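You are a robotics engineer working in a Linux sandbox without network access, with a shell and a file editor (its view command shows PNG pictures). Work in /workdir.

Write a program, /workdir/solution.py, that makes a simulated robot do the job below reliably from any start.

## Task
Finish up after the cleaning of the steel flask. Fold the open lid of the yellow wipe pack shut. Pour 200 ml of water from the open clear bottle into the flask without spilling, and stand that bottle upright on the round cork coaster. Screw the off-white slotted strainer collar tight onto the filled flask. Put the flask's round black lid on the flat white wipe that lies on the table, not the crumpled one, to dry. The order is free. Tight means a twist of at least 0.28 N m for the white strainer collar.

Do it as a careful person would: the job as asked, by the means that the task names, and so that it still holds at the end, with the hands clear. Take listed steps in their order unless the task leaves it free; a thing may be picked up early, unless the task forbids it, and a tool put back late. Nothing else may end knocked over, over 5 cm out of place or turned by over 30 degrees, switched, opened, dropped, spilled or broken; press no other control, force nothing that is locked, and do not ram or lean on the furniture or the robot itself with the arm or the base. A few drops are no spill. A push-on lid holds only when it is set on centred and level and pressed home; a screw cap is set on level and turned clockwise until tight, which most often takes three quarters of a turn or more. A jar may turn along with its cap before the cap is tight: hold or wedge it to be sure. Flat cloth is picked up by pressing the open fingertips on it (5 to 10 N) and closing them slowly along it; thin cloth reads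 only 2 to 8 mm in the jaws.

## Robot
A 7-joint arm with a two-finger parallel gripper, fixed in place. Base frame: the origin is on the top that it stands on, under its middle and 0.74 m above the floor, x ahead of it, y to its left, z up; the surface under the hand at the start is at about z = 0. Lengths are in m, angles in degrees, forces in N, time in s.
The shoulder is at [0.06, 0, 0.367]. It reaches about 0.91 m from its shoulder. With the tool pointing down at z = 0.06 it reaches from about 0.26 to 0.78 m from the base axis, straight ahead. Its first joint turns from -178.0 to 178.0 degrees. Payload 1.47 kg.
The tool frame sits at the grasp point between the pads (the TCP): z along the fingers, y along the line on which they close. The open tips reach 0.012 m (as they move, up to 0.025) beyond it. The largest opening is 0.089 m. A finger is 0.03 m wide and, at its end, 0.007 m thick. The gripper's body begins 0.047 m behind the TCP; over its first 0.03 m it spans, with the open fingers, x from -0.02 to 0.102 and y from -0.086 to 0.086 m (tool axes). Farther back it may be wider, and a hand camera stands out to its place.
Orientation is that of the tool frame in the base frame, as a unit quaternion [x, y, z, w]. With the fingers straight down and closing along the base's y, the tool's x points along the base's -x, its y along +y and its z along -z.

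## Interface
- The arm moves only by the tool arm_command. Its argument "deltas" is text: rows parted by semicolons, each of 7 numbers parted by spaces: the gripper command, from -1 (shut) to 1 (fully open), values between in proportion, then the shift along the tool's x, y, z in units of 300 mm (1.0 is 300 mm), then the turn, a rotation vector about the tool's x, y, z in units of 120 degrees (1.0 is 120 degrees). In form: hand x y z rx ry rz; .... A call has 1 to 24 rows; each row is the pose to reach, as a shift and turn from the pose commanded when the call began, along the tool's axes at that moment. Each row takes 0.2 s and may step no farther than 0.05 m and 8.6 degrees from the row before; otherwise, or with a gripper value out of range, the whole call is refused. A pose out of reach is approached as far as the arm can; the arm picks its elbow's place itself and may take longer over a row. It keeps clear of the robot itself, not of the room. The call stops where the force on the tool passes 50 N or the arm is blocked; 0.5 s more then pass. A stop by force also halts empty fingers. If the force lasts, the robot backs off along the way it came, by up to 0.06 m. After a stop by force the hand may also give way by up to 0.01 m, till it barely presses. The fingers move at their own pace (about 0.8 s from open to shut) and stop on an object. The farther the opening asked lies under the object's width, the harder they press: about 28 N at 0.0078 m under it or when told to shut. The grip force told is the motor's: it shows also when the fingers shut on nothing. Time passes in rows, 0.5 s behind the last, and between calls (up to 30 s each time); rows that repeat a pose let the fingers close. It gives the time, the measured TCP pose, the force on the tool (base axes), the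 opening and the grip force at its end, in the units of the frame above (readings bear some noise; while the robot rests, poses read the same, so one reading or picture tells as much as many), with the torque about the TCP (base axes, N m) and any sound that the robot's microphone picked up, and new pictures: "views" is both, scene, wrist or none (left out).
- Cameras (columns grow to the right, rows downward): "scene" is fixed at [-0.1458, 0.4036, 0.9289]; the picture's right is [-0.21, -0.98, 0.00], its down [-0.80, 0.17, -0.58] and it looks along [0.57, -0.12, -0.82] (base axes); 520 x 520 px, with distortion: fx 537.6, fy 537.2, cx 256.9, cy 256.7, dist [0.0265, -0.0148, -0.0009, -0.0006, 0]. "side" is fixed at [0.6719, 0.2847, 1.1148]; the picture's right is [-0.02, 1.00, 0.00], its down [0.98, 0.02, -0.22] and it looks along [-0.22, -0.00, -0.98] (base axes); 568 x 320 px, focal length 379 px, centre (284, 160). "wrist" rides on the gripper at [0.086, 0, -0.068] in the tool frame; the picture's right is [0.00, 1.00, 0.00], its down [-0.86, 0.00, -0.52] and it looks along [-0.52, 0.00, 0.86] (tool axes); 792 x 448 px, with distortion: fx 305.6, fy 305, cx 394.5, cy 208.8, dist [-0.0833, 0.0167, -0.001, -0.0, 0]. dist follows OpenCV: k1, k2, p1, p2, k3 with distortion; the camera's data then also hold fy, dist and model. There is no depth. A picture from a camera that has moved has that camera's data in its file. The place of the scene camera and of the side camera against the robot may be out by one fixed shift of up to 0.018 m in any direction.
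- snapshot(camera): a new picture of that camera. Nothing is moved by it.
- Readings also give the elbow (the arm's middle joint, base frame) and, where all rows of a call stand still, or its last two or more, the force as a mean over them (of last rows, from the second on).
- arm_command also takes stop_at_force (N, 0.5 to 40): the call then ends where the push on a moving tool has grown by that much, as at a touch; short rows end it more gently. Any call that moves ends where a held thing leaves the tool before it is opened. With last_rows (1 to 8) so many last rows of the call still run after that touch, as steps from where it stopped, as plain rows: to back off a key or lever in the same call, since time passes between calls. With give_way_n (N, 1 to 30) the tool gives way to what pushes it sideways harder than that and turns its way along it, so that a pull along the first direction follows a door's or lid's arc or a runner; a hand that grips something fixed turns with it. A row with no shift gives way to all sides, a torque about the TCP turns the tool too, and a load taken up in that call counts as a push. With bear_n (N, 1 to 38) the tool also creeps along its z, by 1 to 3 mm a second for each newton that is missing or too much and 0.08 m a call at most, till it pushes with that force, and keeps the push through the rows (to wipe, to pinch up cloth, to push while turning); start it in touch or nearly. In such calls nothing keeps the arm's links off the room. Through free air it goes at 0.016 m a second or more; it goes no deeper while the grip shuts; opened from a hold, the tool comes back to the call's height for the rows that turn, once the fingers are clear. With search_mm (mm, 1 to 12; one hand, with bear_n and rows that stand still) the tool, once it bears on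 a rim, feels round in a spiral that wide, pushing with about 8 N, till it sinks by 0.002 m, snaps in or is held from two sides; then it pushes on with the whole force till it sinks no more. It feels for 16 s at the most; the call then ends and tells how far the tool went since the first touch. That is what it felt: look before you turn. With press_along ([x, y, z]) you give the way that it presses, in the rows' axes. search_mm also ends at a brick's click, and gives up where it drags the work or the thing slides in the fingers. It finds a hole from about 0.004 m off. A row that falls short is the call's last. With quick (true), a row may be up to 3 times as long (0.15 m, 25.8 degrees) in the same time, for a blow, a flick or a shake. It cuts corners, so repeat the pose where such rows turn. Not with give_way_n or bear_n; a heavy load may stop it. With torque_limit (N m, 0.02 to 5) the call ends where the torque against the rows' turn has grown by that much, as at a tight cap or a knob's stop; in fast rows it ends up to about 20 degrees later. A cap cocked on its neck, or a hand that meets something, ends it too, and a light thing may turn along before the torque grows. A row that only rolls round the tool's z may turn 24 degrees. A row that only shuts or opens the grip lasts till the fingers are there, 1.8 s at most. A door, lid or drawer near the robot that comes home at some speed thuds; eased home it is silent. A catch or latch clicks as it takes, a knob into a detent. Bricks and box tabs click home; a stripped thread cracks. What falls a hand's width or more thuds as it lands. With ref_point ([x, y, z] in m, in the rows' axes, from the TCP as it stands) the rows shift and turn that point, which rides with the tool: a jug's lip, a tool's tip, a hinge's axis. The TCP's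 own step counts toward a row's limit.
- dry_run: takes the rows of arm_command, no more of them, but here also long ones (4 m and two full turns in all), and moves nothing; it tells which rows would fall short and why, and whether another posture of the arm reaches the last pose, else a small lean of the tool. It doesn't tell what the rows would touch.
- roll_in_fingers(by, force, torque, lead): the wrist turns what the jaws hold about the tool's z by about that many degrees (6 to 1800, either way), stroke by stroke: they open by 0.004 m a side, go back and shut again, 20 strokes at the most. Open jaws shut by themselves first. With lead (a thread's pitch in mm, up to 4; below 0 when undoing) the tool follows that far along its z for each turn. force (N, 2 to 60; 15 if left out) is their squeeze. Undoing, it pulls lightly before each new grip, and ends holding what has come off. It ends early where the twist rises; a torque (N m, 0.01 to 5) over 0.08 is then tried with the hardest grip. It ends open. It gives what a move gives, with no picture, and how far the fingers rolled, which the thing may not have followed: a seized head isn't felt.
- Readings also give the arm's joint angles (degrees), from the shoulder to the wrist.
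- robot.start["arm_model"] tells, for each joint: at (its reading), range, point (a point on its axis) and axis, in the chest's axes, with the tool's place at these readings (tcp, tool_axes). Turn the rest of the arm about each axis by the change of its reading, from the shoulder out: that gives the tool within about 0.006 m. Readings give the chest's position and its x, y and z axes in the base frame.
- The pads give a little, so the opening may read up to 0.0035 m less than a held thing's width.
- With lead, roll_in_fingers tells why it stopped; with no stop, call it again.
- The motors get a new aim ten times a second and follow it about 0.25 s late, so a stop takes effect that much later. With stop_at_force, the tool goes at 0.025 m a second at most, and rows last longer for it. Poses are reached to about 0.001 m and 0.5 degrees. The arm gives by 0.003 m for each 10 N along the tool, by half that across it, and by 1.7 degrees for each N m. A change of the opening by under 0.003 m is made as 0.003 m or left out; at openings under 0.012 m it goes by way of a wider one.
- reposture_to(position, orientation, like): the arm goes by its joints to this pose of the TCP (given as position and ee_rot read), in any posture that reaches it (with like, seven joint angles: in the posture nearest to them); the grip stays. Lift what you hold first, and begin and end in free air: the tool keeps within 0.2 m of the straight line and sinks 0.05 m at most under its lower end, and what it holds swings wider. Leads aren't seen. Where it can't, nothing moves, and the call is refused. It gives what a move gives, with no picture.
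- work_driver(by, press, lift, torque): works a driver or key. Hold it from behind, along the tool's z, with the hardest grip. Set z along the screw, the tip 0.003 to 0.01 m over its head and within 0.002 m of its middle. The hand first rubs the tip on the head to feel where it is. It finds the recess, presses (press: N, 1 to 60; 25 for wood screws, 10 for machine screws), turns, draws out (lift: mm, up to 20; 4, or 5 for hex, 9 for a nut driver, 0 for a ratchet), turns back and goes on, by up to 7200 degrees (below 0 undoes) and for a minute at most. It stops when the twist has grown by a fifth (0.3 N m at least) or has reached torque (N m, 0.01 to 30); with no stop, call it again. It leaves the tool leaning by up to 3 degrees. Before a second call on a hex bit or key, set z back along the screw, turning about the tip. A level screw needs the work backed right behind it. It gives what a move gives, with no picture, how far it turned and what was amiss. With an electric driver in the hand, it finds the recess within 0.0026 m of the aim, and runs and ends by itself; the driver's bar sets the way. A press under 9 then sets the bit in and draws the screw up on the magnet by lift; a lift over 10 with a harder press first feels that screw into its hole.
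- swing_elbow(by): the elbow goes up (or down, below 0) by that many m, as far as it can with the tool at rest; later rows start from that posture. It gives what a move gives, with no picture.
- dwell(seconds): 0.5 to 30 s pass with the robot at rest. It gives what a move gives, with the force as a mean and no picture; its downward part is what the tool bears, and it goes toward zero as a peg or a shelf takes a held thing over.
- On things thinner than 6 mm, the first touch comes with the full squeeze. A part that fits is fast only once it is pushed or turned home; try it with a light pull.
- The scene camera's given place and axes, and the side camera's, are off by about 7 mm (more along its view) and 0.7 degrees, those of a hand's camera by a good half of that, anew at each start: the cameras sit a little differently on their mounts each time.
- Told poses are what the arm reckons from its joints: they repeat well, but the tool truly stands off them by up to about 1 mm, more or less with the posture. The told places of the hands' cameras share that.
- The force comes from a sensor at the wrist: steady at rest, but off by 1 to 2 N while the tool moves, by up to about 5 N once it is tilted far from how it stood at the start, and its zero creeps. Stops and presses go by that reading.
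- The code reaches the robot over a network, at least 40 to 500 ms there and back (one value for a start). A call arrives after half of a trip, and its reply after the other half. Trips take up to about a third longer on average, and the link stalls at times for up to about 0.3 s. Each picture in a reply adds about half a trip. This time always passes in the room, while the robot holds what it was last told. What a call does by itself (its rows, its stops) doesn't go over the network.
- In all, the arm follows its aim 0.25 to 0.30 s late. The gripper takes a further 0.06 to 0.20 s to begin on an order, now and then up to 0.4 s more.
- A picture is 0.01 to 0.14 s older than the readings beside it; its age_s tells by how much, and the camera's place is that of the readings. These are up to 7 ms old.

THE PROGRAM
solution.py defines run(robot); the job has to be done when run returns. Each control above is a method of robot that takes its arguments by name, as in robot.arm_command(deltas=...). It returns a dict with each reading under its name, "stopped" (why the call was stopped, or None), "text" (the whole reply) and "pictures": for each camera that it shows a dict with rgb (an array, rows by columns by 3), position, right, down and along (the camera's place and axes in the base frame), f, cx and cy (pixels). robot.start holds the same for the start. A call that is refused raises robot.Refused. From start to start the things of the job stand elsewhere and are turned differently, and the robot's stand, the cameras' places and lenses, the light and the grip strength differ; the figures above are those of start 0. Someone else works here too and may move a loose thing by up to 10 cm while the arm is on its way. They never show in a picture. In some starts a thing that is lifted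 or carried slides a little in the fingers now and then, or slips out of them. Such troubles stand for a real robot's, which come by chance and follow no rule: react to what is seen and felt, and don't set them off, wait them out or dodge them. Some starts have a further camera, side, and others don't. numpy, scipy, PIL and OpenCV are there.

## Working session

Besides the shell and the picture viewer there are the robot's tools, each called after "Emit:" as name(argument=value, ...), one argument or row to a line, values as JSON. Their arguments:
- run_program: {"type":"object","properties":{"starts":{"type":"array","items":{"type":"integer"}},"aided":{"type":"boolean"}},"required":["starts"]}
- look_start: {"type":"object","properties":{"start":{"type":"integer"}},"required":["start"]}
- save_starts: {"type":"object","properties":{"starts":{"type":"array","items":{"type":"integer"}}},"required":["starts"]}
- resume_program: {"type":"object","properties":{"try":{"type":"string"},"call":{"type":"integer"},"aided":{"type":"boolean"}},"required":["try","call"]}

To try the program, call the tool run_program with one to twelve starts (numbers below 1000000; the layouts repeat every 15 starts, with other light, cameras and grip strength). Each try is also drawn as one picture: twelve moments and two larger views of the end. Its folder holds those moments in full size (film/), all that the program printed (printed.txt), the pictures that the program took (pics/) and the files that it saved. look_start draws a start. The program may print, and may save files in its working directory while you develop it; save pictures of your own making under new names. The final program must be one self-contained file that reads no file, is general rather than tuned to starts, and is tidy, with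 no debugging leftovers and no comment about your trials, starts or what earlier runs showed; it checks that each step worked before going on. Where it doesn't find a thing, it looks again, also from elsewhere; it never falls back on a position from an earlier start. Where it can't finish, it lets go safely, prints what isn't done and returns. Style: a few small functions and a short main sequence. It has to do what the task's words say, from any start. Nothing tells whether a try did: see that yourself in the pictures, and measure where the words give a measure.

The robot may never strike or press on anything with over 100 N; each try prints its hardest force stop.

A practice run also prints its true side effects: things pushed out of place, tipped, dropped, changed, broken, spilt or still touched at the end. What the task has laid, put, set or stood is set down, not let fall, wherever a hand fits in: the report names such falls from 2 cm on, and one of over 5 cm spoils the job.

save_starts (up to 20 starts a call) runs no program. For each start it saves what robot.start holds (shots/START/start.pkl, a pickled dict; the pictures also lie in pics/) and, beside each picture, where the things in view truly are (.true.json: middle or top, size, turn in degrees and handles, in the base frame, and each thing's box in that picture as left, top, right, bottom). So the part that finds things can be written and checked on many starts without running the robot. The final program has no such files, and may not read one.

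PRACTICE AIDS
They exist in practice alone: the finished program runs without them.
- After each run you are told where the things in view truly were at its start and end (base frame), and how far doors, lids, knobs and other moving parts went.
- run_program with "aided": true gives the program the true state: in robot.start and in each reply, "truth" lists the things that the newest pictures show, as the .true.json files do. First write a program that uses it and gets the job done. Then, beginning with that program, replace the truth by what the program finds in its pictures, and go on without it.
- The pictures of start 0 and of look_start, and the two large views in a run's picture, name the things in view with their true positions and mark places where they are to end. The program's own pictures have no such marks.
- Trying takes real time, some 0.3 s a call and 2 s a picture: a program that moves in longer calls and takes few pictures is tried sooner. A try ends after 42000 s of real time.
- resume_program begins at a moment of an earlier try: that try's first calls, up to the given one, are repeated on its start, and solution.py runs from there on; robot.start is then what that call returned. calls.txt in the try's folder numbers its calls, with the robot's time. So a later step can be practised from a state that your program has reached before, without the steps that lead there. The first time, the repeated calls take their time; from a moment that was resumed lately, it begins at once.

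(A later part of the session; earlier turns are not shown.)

```bash
cd /workdir && cat p7_job.py
```

```text
from p6_moves import *
# ---------------------------------------------------------------- looking


def look_round(arm, world, turn=0.0):
    """Views of the things from all sides, with the whole round turned about the robot by turn."""
    reach = np.hypot(*world.middle[:2])
    middle, views = spin(Z, turn)[:3, :3] @ world.middle * np.clip(reach, 0.52, 0.62) / reach, []
    for lookout in LOOKOUTS:
        with suppress(Trouble):
            arm.go(arm.begin(world, looking(arm, world, middle, *lookout))["look"])
            views.append(arm.view())
    if len(views) < 3:
        raise Trouble("the arm can't get to where it sees the table")
    return views


def take_bearings(arm, world):
    """Learn how the hand's camera sits, how high the table is and where on it the things are."""
    views = look_round(arm, world)
    arm.mount = camera_mount(views)
    for view in views:
        view.pose = view.told @ arm.mount
    world.top, world.at, world.seen = table_height(views, world.middle, world.top), {}, set()
    seek_all(world, views)


def survey(arm, world):
    """Find everything anew, from other places too if something is missing."""
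    world.seen = set()
    for turn in (0.0, 22.0, -22.0):
        seek_all(world, look_round(arm, world, turn))
        needed = {"pack", "bottle", "coaster", "lid", "wipe", world.flask()}
        if needed <= world.seen and world.seen & {"collar", "closed flask"}:
            break


def get_ready(arm, world, scene):
    """From a rough guess in the scene camera's picture to a survey; the bearings are taken twice, ever closer."""
    world.middle = first_guess(scene, world.top)
    keep_within(world, world.around(world.middle, 0.35))
    with suppress(Trouble):
        arm.call("swing_elbow", by=0.15)
    for _ in range(2):
        take_bearings(arm, world)
    survey(arm, world)


def confirm(view, world, name):
    """The small shift from where a thing was thought to be to where a close view shows it."""
    expected = shift(z=-THREAD_DEPTH * (name == "closed flask" and world.twist > 0)) @ world[name]
    if name == "pack":
        pose, score = find_pack([view], expected, 0.008, [0.0])
    else:
        pose, score = find_round([view], name, expected, 0.008, 0.0008)
    if score < STILL_THERE:
        raise Trouble(f"the {name} is not where it was")
    return shift(*(pose - expected)[:3, 3])


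def look_in_hand(arm, name, hold):
    """How a thing that was taken as hold now sits in the tool's frame, and the view of what lies past it."""
    view = arm.view()
    pose, score = find_held(view, name, arm.pose @ hold)
    if score < STILL_THERE:
        raise Trouble(f"the {name} has slid too far in the fingers")
    return np.linalg.inv(arm.pose) @ pose, view.hide(apply(pose, skin(name)))


# ---------------------------------------------------------------- taking and setting down

def reach_for(arm, world, plans, name):
    """Begin the best plan and come down to its goal, as corrected by a close look; gives plan and correction."""
    plan = arm.begin(world, plans)
    arm.go(plan["over"], plan["before"])
    fix = confirm(arm.view(), world, name)
    arm.go(fix @ plan["goal"], stop_at_force=8)
    return plan, fix


def take(arm, grasp, height):
    """Shut the fingers on a thing and lift it off."""
    arm.grip(0.0)
    if abs(arm.width - grasp.width) > 0.08 * grasp.width:
        raise Trouble(f"the fingers missed the {grasp.thing}")
    arm.held_width = arm.width
    arm.go(shift(z=height) @ arm.pose, pace=GENTLY)


def touch_down(arm, pose):
    """Lower the hand toward pose and a little beyond till it feels something; tells whether it did."""
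    for _ in range(4):
        before = arm.pose[2, 3]
        arm.move(shift(z=-0.015) @ pose, pace=0.12, stop_at_force=3)
        if arm.reply["stopped"] and (arm.pose[2, 3] < pose[2, 3] + 0.005 or arm.pose[2, 3] > before - 0.001):
            return True
    return False


def set_down(arm, pose):
    if not touch_down(arm, pose):
        raise Trouble("felt nothing to set the thing on")
    arm.grip(FULL_OPEN)


def let_go(arm, world):
    """After trouble: take what is still held back the way it came, set it down, and draw the hand clear."""
    arm.rest(1.0)
    with suppress(Trouble):
        if arm.trail and arm.held_width and arm.width > 0.02:
            for pose in arm.trail[:0:-1]:
                arm.move(pose, GENTLY, stop_at_force=12)
            touch_down(arm, arm.trail[0])
    arm.grip(FULL_OPEN)
    if arm.pose[2, 3] < world.top + 0.3:
        arm.move(arm.pose @ shift(z=-0.05), stop_at_force=15)
        with suppress(Trouble):
            plan = leaving(Plans(arm.model, world, np.tile(arm.q, (TRIES, 1))), back=0.0).best()
            arm.go(plan["clear"], plan["up"])


def carry(arm, world, grasps, spots, put=set_down):
    """Carry a thing, with the first grasp that suits, to the first of the spots that the arm reaches well."""
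    options = [(grasp, spot, pitch) for grasp in grasps for spot in spots for pitch in grasp.pitches]
    plans = cheapest(lambda option: carrying(arm, world, *option), options)
    thing = plans.grasp.thing
    plan, _ = reach_for(arm, world, plans, thing)
    take(arm, plans.grasp, CLEARANCE)
    arm.go(plan["lifted"], plan["via"], plan["peek"], pace=GENTLY)
    down = plan["down"]
    if thing == "collar":
        hold, view = look_in_hand(arm, thing, plan["hold"])
        down = confirm(view, world, "flask") @ down @ plan["hold"] @ np.linalg.inv(hold)
    arm.go(shift(z=plan["rise"]) @ down, shift(z=CLEARANCE) @ down, pace=GENTLY)
    put(arm, down)
    world.note(thing, shift(*plans.spot))
    world.laid.add(thing)
    arm.go(arm.pose @ shift(z=-0.06), plan["clear"], plan["up"])


class Press:
    """Lowers the tool onto something and presses, giving way so that the push neither drags nor tips it."""

    def __init__(self, arm, depth):
        self.arm = arm
        self.zero_force, self.zero_torque = arm.rest(1.0), arm.torque
        if not touch_down(arm, shift(z=-depth) @ arm.pose):
            raise Trouble("felt nothing to press on")

    def errors(self, load):
        """The force beyond a straight push with this load, and the tipping torque."""
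        force, torque = self.arm.force - self.zero_force, self.arm.torque - self.zero_torque
        return np.array([force * (X + Y), force * Z - load * Z, torque * (X + Y)])

    def step(self, load, turn=0.0):
        """One step toward a load, with a turn about the tool's axis; gives the twist."""
        arm, (sideways, excess, tipping) = self.arm, self.errors(load)
        give = arm.model.compliance(arm.q) @ np.append(0.5 * sideways + 0.9 * excess.clip(-12, 12), 0.5 * tipping)
        goal = spin(give[3:], 180 / np.pi) @ arm.pose @ spin(Z, turn)
        goal[:3, 3] = arm.pose[:3, 3] + give[:3]
        arm.send([between(arm.pose, goal, share) for share in (0.3, 0.7, 1.0, 1.0, 1.0)])
        return arm.torque[2] - self.zero_torque[2]

    def settle(self, load):
        """Step till the tool pushes straight with this load; tells whether it came to that."""
        for _ in range(15):
            if (np.linalg.norm(self.errors(load), axis=1) < (2.3, 2.5, 0.3)).all():
                return True
            self.step(load)
        return False

    def lift(self):
        self.settle(0.0)
        self.arm.move(shift(z=0.012) @ self.arm.pose, pace=0.5)


# ---------------------------------------------------------------- the steps of the job

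def fold_flap(arm, world):
    """Push the flap over with the shut fingertips, and press harder and harder till its catch clicks."""
    plan, fix = reach_for(arm, world, folding(arm, world), "pack")
    path = [fix @ tip @ plan["hand"] for tip in fingertip_path(world["pack"], world.flap)]
    arm.grip(0.0)
    arm.sounds = ""
    arm.go(*path, pace=0.5)
    press = Press(arm, 0.012)
    for load in range(8, 45, 4):
        if "click" not in arm.sounds and arm.pose[2, 3] > path[-1][2, 3] - 0.023:
            press.step(load)
    if "click" in arm.sounds:
        world.flap = 0
    press.lift()
    arm.go(arm.pose @ shift(z=-0.03))
    arm.grip(FULL_OPEN)
    arm.go(plan["clear"], plan["up"])


def weigh(arm):
    """Grams of the bottle between the open fingers, as a mean, since each move shifts the sensor's zero."""
    def reading():
        arm.send([shift(z=0.002) @ arm.pose, arm.pose])
        return arm.rest(0.5)[2]

    def readings(count):
        return np.mean([reading() for _ in range(count)])

    standing, empty, weights = arm.pose, [readings(3)], []
    for _ in range(3):
        take(arm, BY_WAIST, 0.012)
        weights.append(readings(6))
        set_down(arm, standing)
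        arm.go(standing)
        empty.append(readings(3))
    weights = (np.convolve(empty, [0.5, 0.5], "valid") - weights) * 102
    return np.mean(weights[np.abs(weights - np.median(weights)) < 25])


def tip_bottle(arm, world, plan, weight, left):
    """Pour till the bottle is down to the weight left, watching how it sits in the hand, and put it back."""
    def pose(tilt):
        return pouring_pose(flask, plan["way"], plan["twist"], tilt) @ np.linalg.inv(hold)

    standing, flask, hold = arm.pose, world["flask"], plan["hold"]
    first, last = np.interp([weight + 60, left], *np.transpose(WEIGHT_LEFT_AT_TILT))
    take(arm, BY_WAIST, CLEARANCE)
    arm.go(plan["lifted"], pose(0), pose(45), pace=GENTLY)
    hold, view = look_in_hand(arm, "bottle", hold)
    flask = confirm(view, world, "flask") @ flask
    arm.go(pose(55), pose(min(first, 70)), pose(first), pace=GENTLY)
    for tilt in (first, last - 1.5, last):
        hold, _ = look_in_hand(arm, "bottle", hold)
        arm.go(pose(tilt), pace=0.08)
    arm.rest(5.0)
    arm.go(*[pose(tilt) for tilt in (80, 70, 55, 45, 0) if tilt < last], plan["lifted"], pace=GENTLY)
    del arm.trail[2:]
    down = standing @ plan["hold"] @ np.linalg.inv(look_in_hand(arm, "bottle", hold)[0])
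    arm.go(shift(z=CLEARANCE) @ down, pace=GENTLY)
    set_down(arm, down)
    arm.go(standing)


def pour(arm, world):
    """Weigh the bottle, pour, and weigh again; top up if the flask got too little."""
    plans = cheapest(lambda pitch: pouring(arm, world, pitch), BY_WAIST.pitches)
    plan, _ = reach_for(arm, world, plans, "bottle")
    weight = weigh(arm)
    world.full_weight = world.full_weight or weight
    for extra in (4, 7, 12):
        if world.full_weight - weight < ENOUGH:
            tip_bottle(arm, world, plan, weight, world.full_weight - DOSE - extra)
            weight = weigh(arm)
    world.poured = world.full_weight - weight
    arm.go(arm.pose @ shift(z=-0.06), plan["clear"], plan["up"])


def bottle_to_coaster(arm, world):
    carry(arm, world, [BY_SHOULDER, BY_NECK], [world["coaster"][:3, 3] + COASTER_HEIGHT * Z])


def lid_to_wipe(arm, world):
    carry(arm, world, [LID], drawn_in(np.tile(world["wipe"], (3, 1, 1)), np.array([0.0, 0.004, 0.008]))[:, :3, 3])


def fetched_flask(arm, world):
    """Bring the flask nearer if the hand can't work on it from above; tells whether that was needed."""
    place = world[world.flask()][:3, 3]
    if reached_from_above(arm.model, place[None], 0.01)[0]:
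        return False
    world.flask_home = place if world.flask_home is None else world.flask_home
    carry(arm, world, [FLASK._replace(thing=world.flask())], nearer_spots(arm.model, world))
    return True


def return_flask(arm, world):
    carry(arm, world, [FLASK._replace(thing=world.flask())], [world.flask_home])


def feel_onto_neck(arm, pose):
    """Let go of the collar only where it has sunk over the flask's neck, and not on the rim."""
    across = np.cross(pose[:3, 1], Z)
    for aside in (0.0, 0.0025, -0.0025, 0.005, -0.005):
        arm.go(shift(*aside * across + 0.018 * Z) @ pose)
        if touch_down(arm, shift(*aside * across) @ pose) and arm.pose[2, 3] < pose[2, 3] + 0.005:
            return arm.grip(FULL_OPEN)
    raise Trouble("the collar does not go onto the neck")


def seat_collar(arm, world):
    """Set the collar on the filled flask; where the flask has to be fetched first, that takes this turn."""
    if world.poured < DOSE / 2:
        raise Trouble("the flask is not filled")
    if not fetched_flask(arm, world):
        carry(arm, world, [COLLAR], [world["flask"][:3, 3] + COLLAR_SEAT * Z], feel_onto_neck)
        world.note("closed flask", world["flask"])


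def hover(arm, world, height, wrist=None):
    """Point straight down at the flask with the palm this far over the collar, and the last joint at about wrist."""
    if wrist is not None:
        by = wrist - np.degrees(arm.q[6])
        arm.send([arm.pose @ spin(Z, turn) for turn in np.linspace(0, by, int(abs(by) / 20) + 2)[1:]])
    heading = np.degrees(np.arctan2(arm.pose[1, 0], arm.pose[0, 0]))
    arm.go(world["closed flask"] @ shift(z=PALM_ON_COLLAR + height) @ aim(heading, 90.0), stop_at_force=8)


def find_axis(arm, world):
    """Look at the collar from two opposite sides, so that the errors of the two views cancel."""
    fixes = []
    for wrist in (30, -150):
        hover(arm, world, 0.072, wrist)
        fixes.append(confirm(arm.view(), world, "closed flask"))
    world.note("closed flask", between(*fixes, 0.5) @ world["closed flask"])


def turn_collar(arm):
    """One stroke of the wrist, turning only while the palm holds the flask flat on the table; gives the twist."""
    press, snug = Press(arm, 0.015), [0.0, 0.0]
    while len(snug) < 12 and np.mean(snug[-3:]) < TIGHT + 0.04 and np.degrees(arm.q[6]) < 145 and press.settle(PUSH):
        twist = press.step(PUSH, 4.0 if snug[-1] else 12.0)
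        if twist > TIGHT / 2:
            snug.append(twist)
    press.lift()
    return np.mean(snug[-3:])


def screw_collar(arm, world):
    """Turn the collar, stroke by stroke, till it is tight."""
    if not fetched_flask(arm, world):
        plan = arm.begin(world, screwing(arm, world))
        arm.go(plan["over"], plan["before"])
        for _ in range(5):
            if world.twist < TIGHT:
                find_axis(arm, world)
                hover(arm, world, 0.012)
                world.twist = turn_collar(arm)
                hover(arm, world, 0.072)
        hover(arm, world, 0.072, 0)
        arm.go(plan["over"], plan["high"])


# ---------------------------------------------------------------- the job

def laid_on(world, name, under, tolerance):
    return name in world.laid and np.linalg.norm((world[name] - world[under])[:2, 3]) < tolerance


def flask_is_home(world):
    return world.flask_home is None or np.linalg.norm(world[world.flask()][:3, 3] - world.flask_home) < 0.04


# What is to be done, how that is done, and how it is seen to be done.
STEPS = (
    ("fold the wipe pack's lid shut", fold_flap, lambda world: world.flap == 0),
    ("pour 200 ml into the flask", pour, lambda world: world.poured >= ENOUGH),
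    ("stand the bottle on the coaster", bottle_to_coaster, lambda world: laid_on(world, "bottle", "coaster", 0.013)),
    ("put the black lid on the flat wipe", lid_to_wipe, lambda world: laid_on(world, "lid", "wipe", 0.02)),
    ("set the collar on the flask", seat_collar, lambda world: "closed flask" in world.seen),
    ("screw the collar tight", screw_collar, lambda world: world.twist >= TIGHT),
    ("put the flask back", return_flask, flask_is_home),
)


def steps_left(world):
    def is_done(check):
        with suppress(Trouble):
            return check(world)

    return [(what, do) for what, do, check in STEPS if not is_done(check)]


def attempt(arm, world, what, do):
    try:
        do(arm, world)
    except Trouble as trouble:
        print(f"Trouble ({what}): {trouble}")
        let_go(arm, world)


def run(robot):
    arm, tried = Arm(robot), []
    world = World(arm.pose[2, 3] - 0.42)
    try:
        get_ready(arm, world, View(robot.start["pictures"]["scene"]))
        while todo := [step for step in steps_left(world) if tried.count(step) < 5]:
            tried.append(todo[0])
            attempt(arm, world, *todo[0])
            survey(arm, world)
    except Trouble as trouble:
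        print(f"Stopped: {trouble}")
    print(f"The flask got {world.poured:.0f} ml and its collar {world.twist:.2f} N m.")
    for what, _ in steps_left(world):
        print(f"Not done: {what}")
```

View /workdir/v/end039.png

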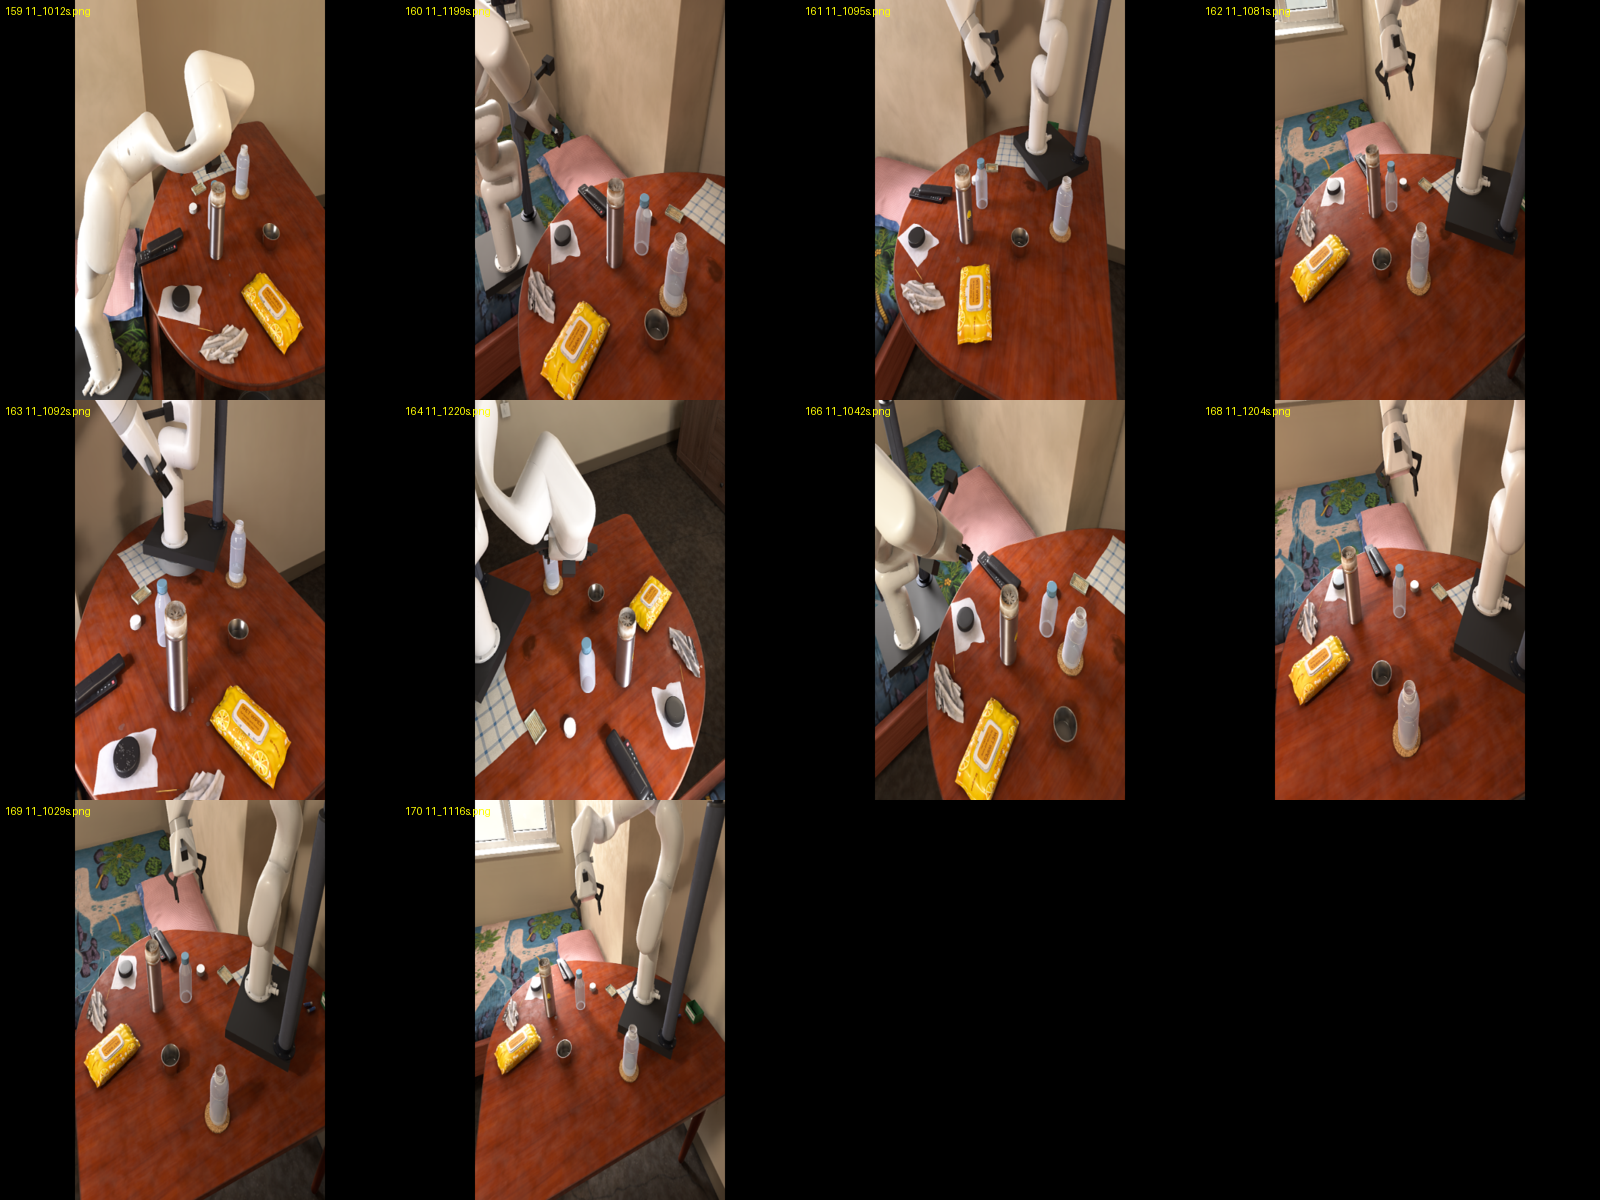

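```bash
cd /workdir && cmp solution.py runs/039_start170/solution.py && echo "solution.py is the version that ran"; python3 -m py_compile solution.py && echo compiles; sed -n 1,25p solution.py
```

```text
solution.py is the version that ran
compiles
"""Finish up after the cleaning of the steel flask.

The hand's camera surveys the table before each step. Moves are chosen from many random candidates that are checked
against a model of the arm and of what stands on the table. The water is dosed by the bottle's weight and tilt, and
the collar is turned by the palm, whose push keeps the flask from turning along.
"""
from collections import namedtuple
from contextlib import suppress
from copy import copy
from itertools import combinations, product

import cv2
import numpy as np
from scipy import ndimage
from scipy.optimize import least_squares
from scipy.signal import fftconvolve
from scipy.spatial.transform import Rotation

X, Y, Z = np.eye(3)
FULL_OPEN = 0.0888
RNG = np.random.default_rng(1)


class Trouble(Exception):
    """A step did not go as planned."""
```

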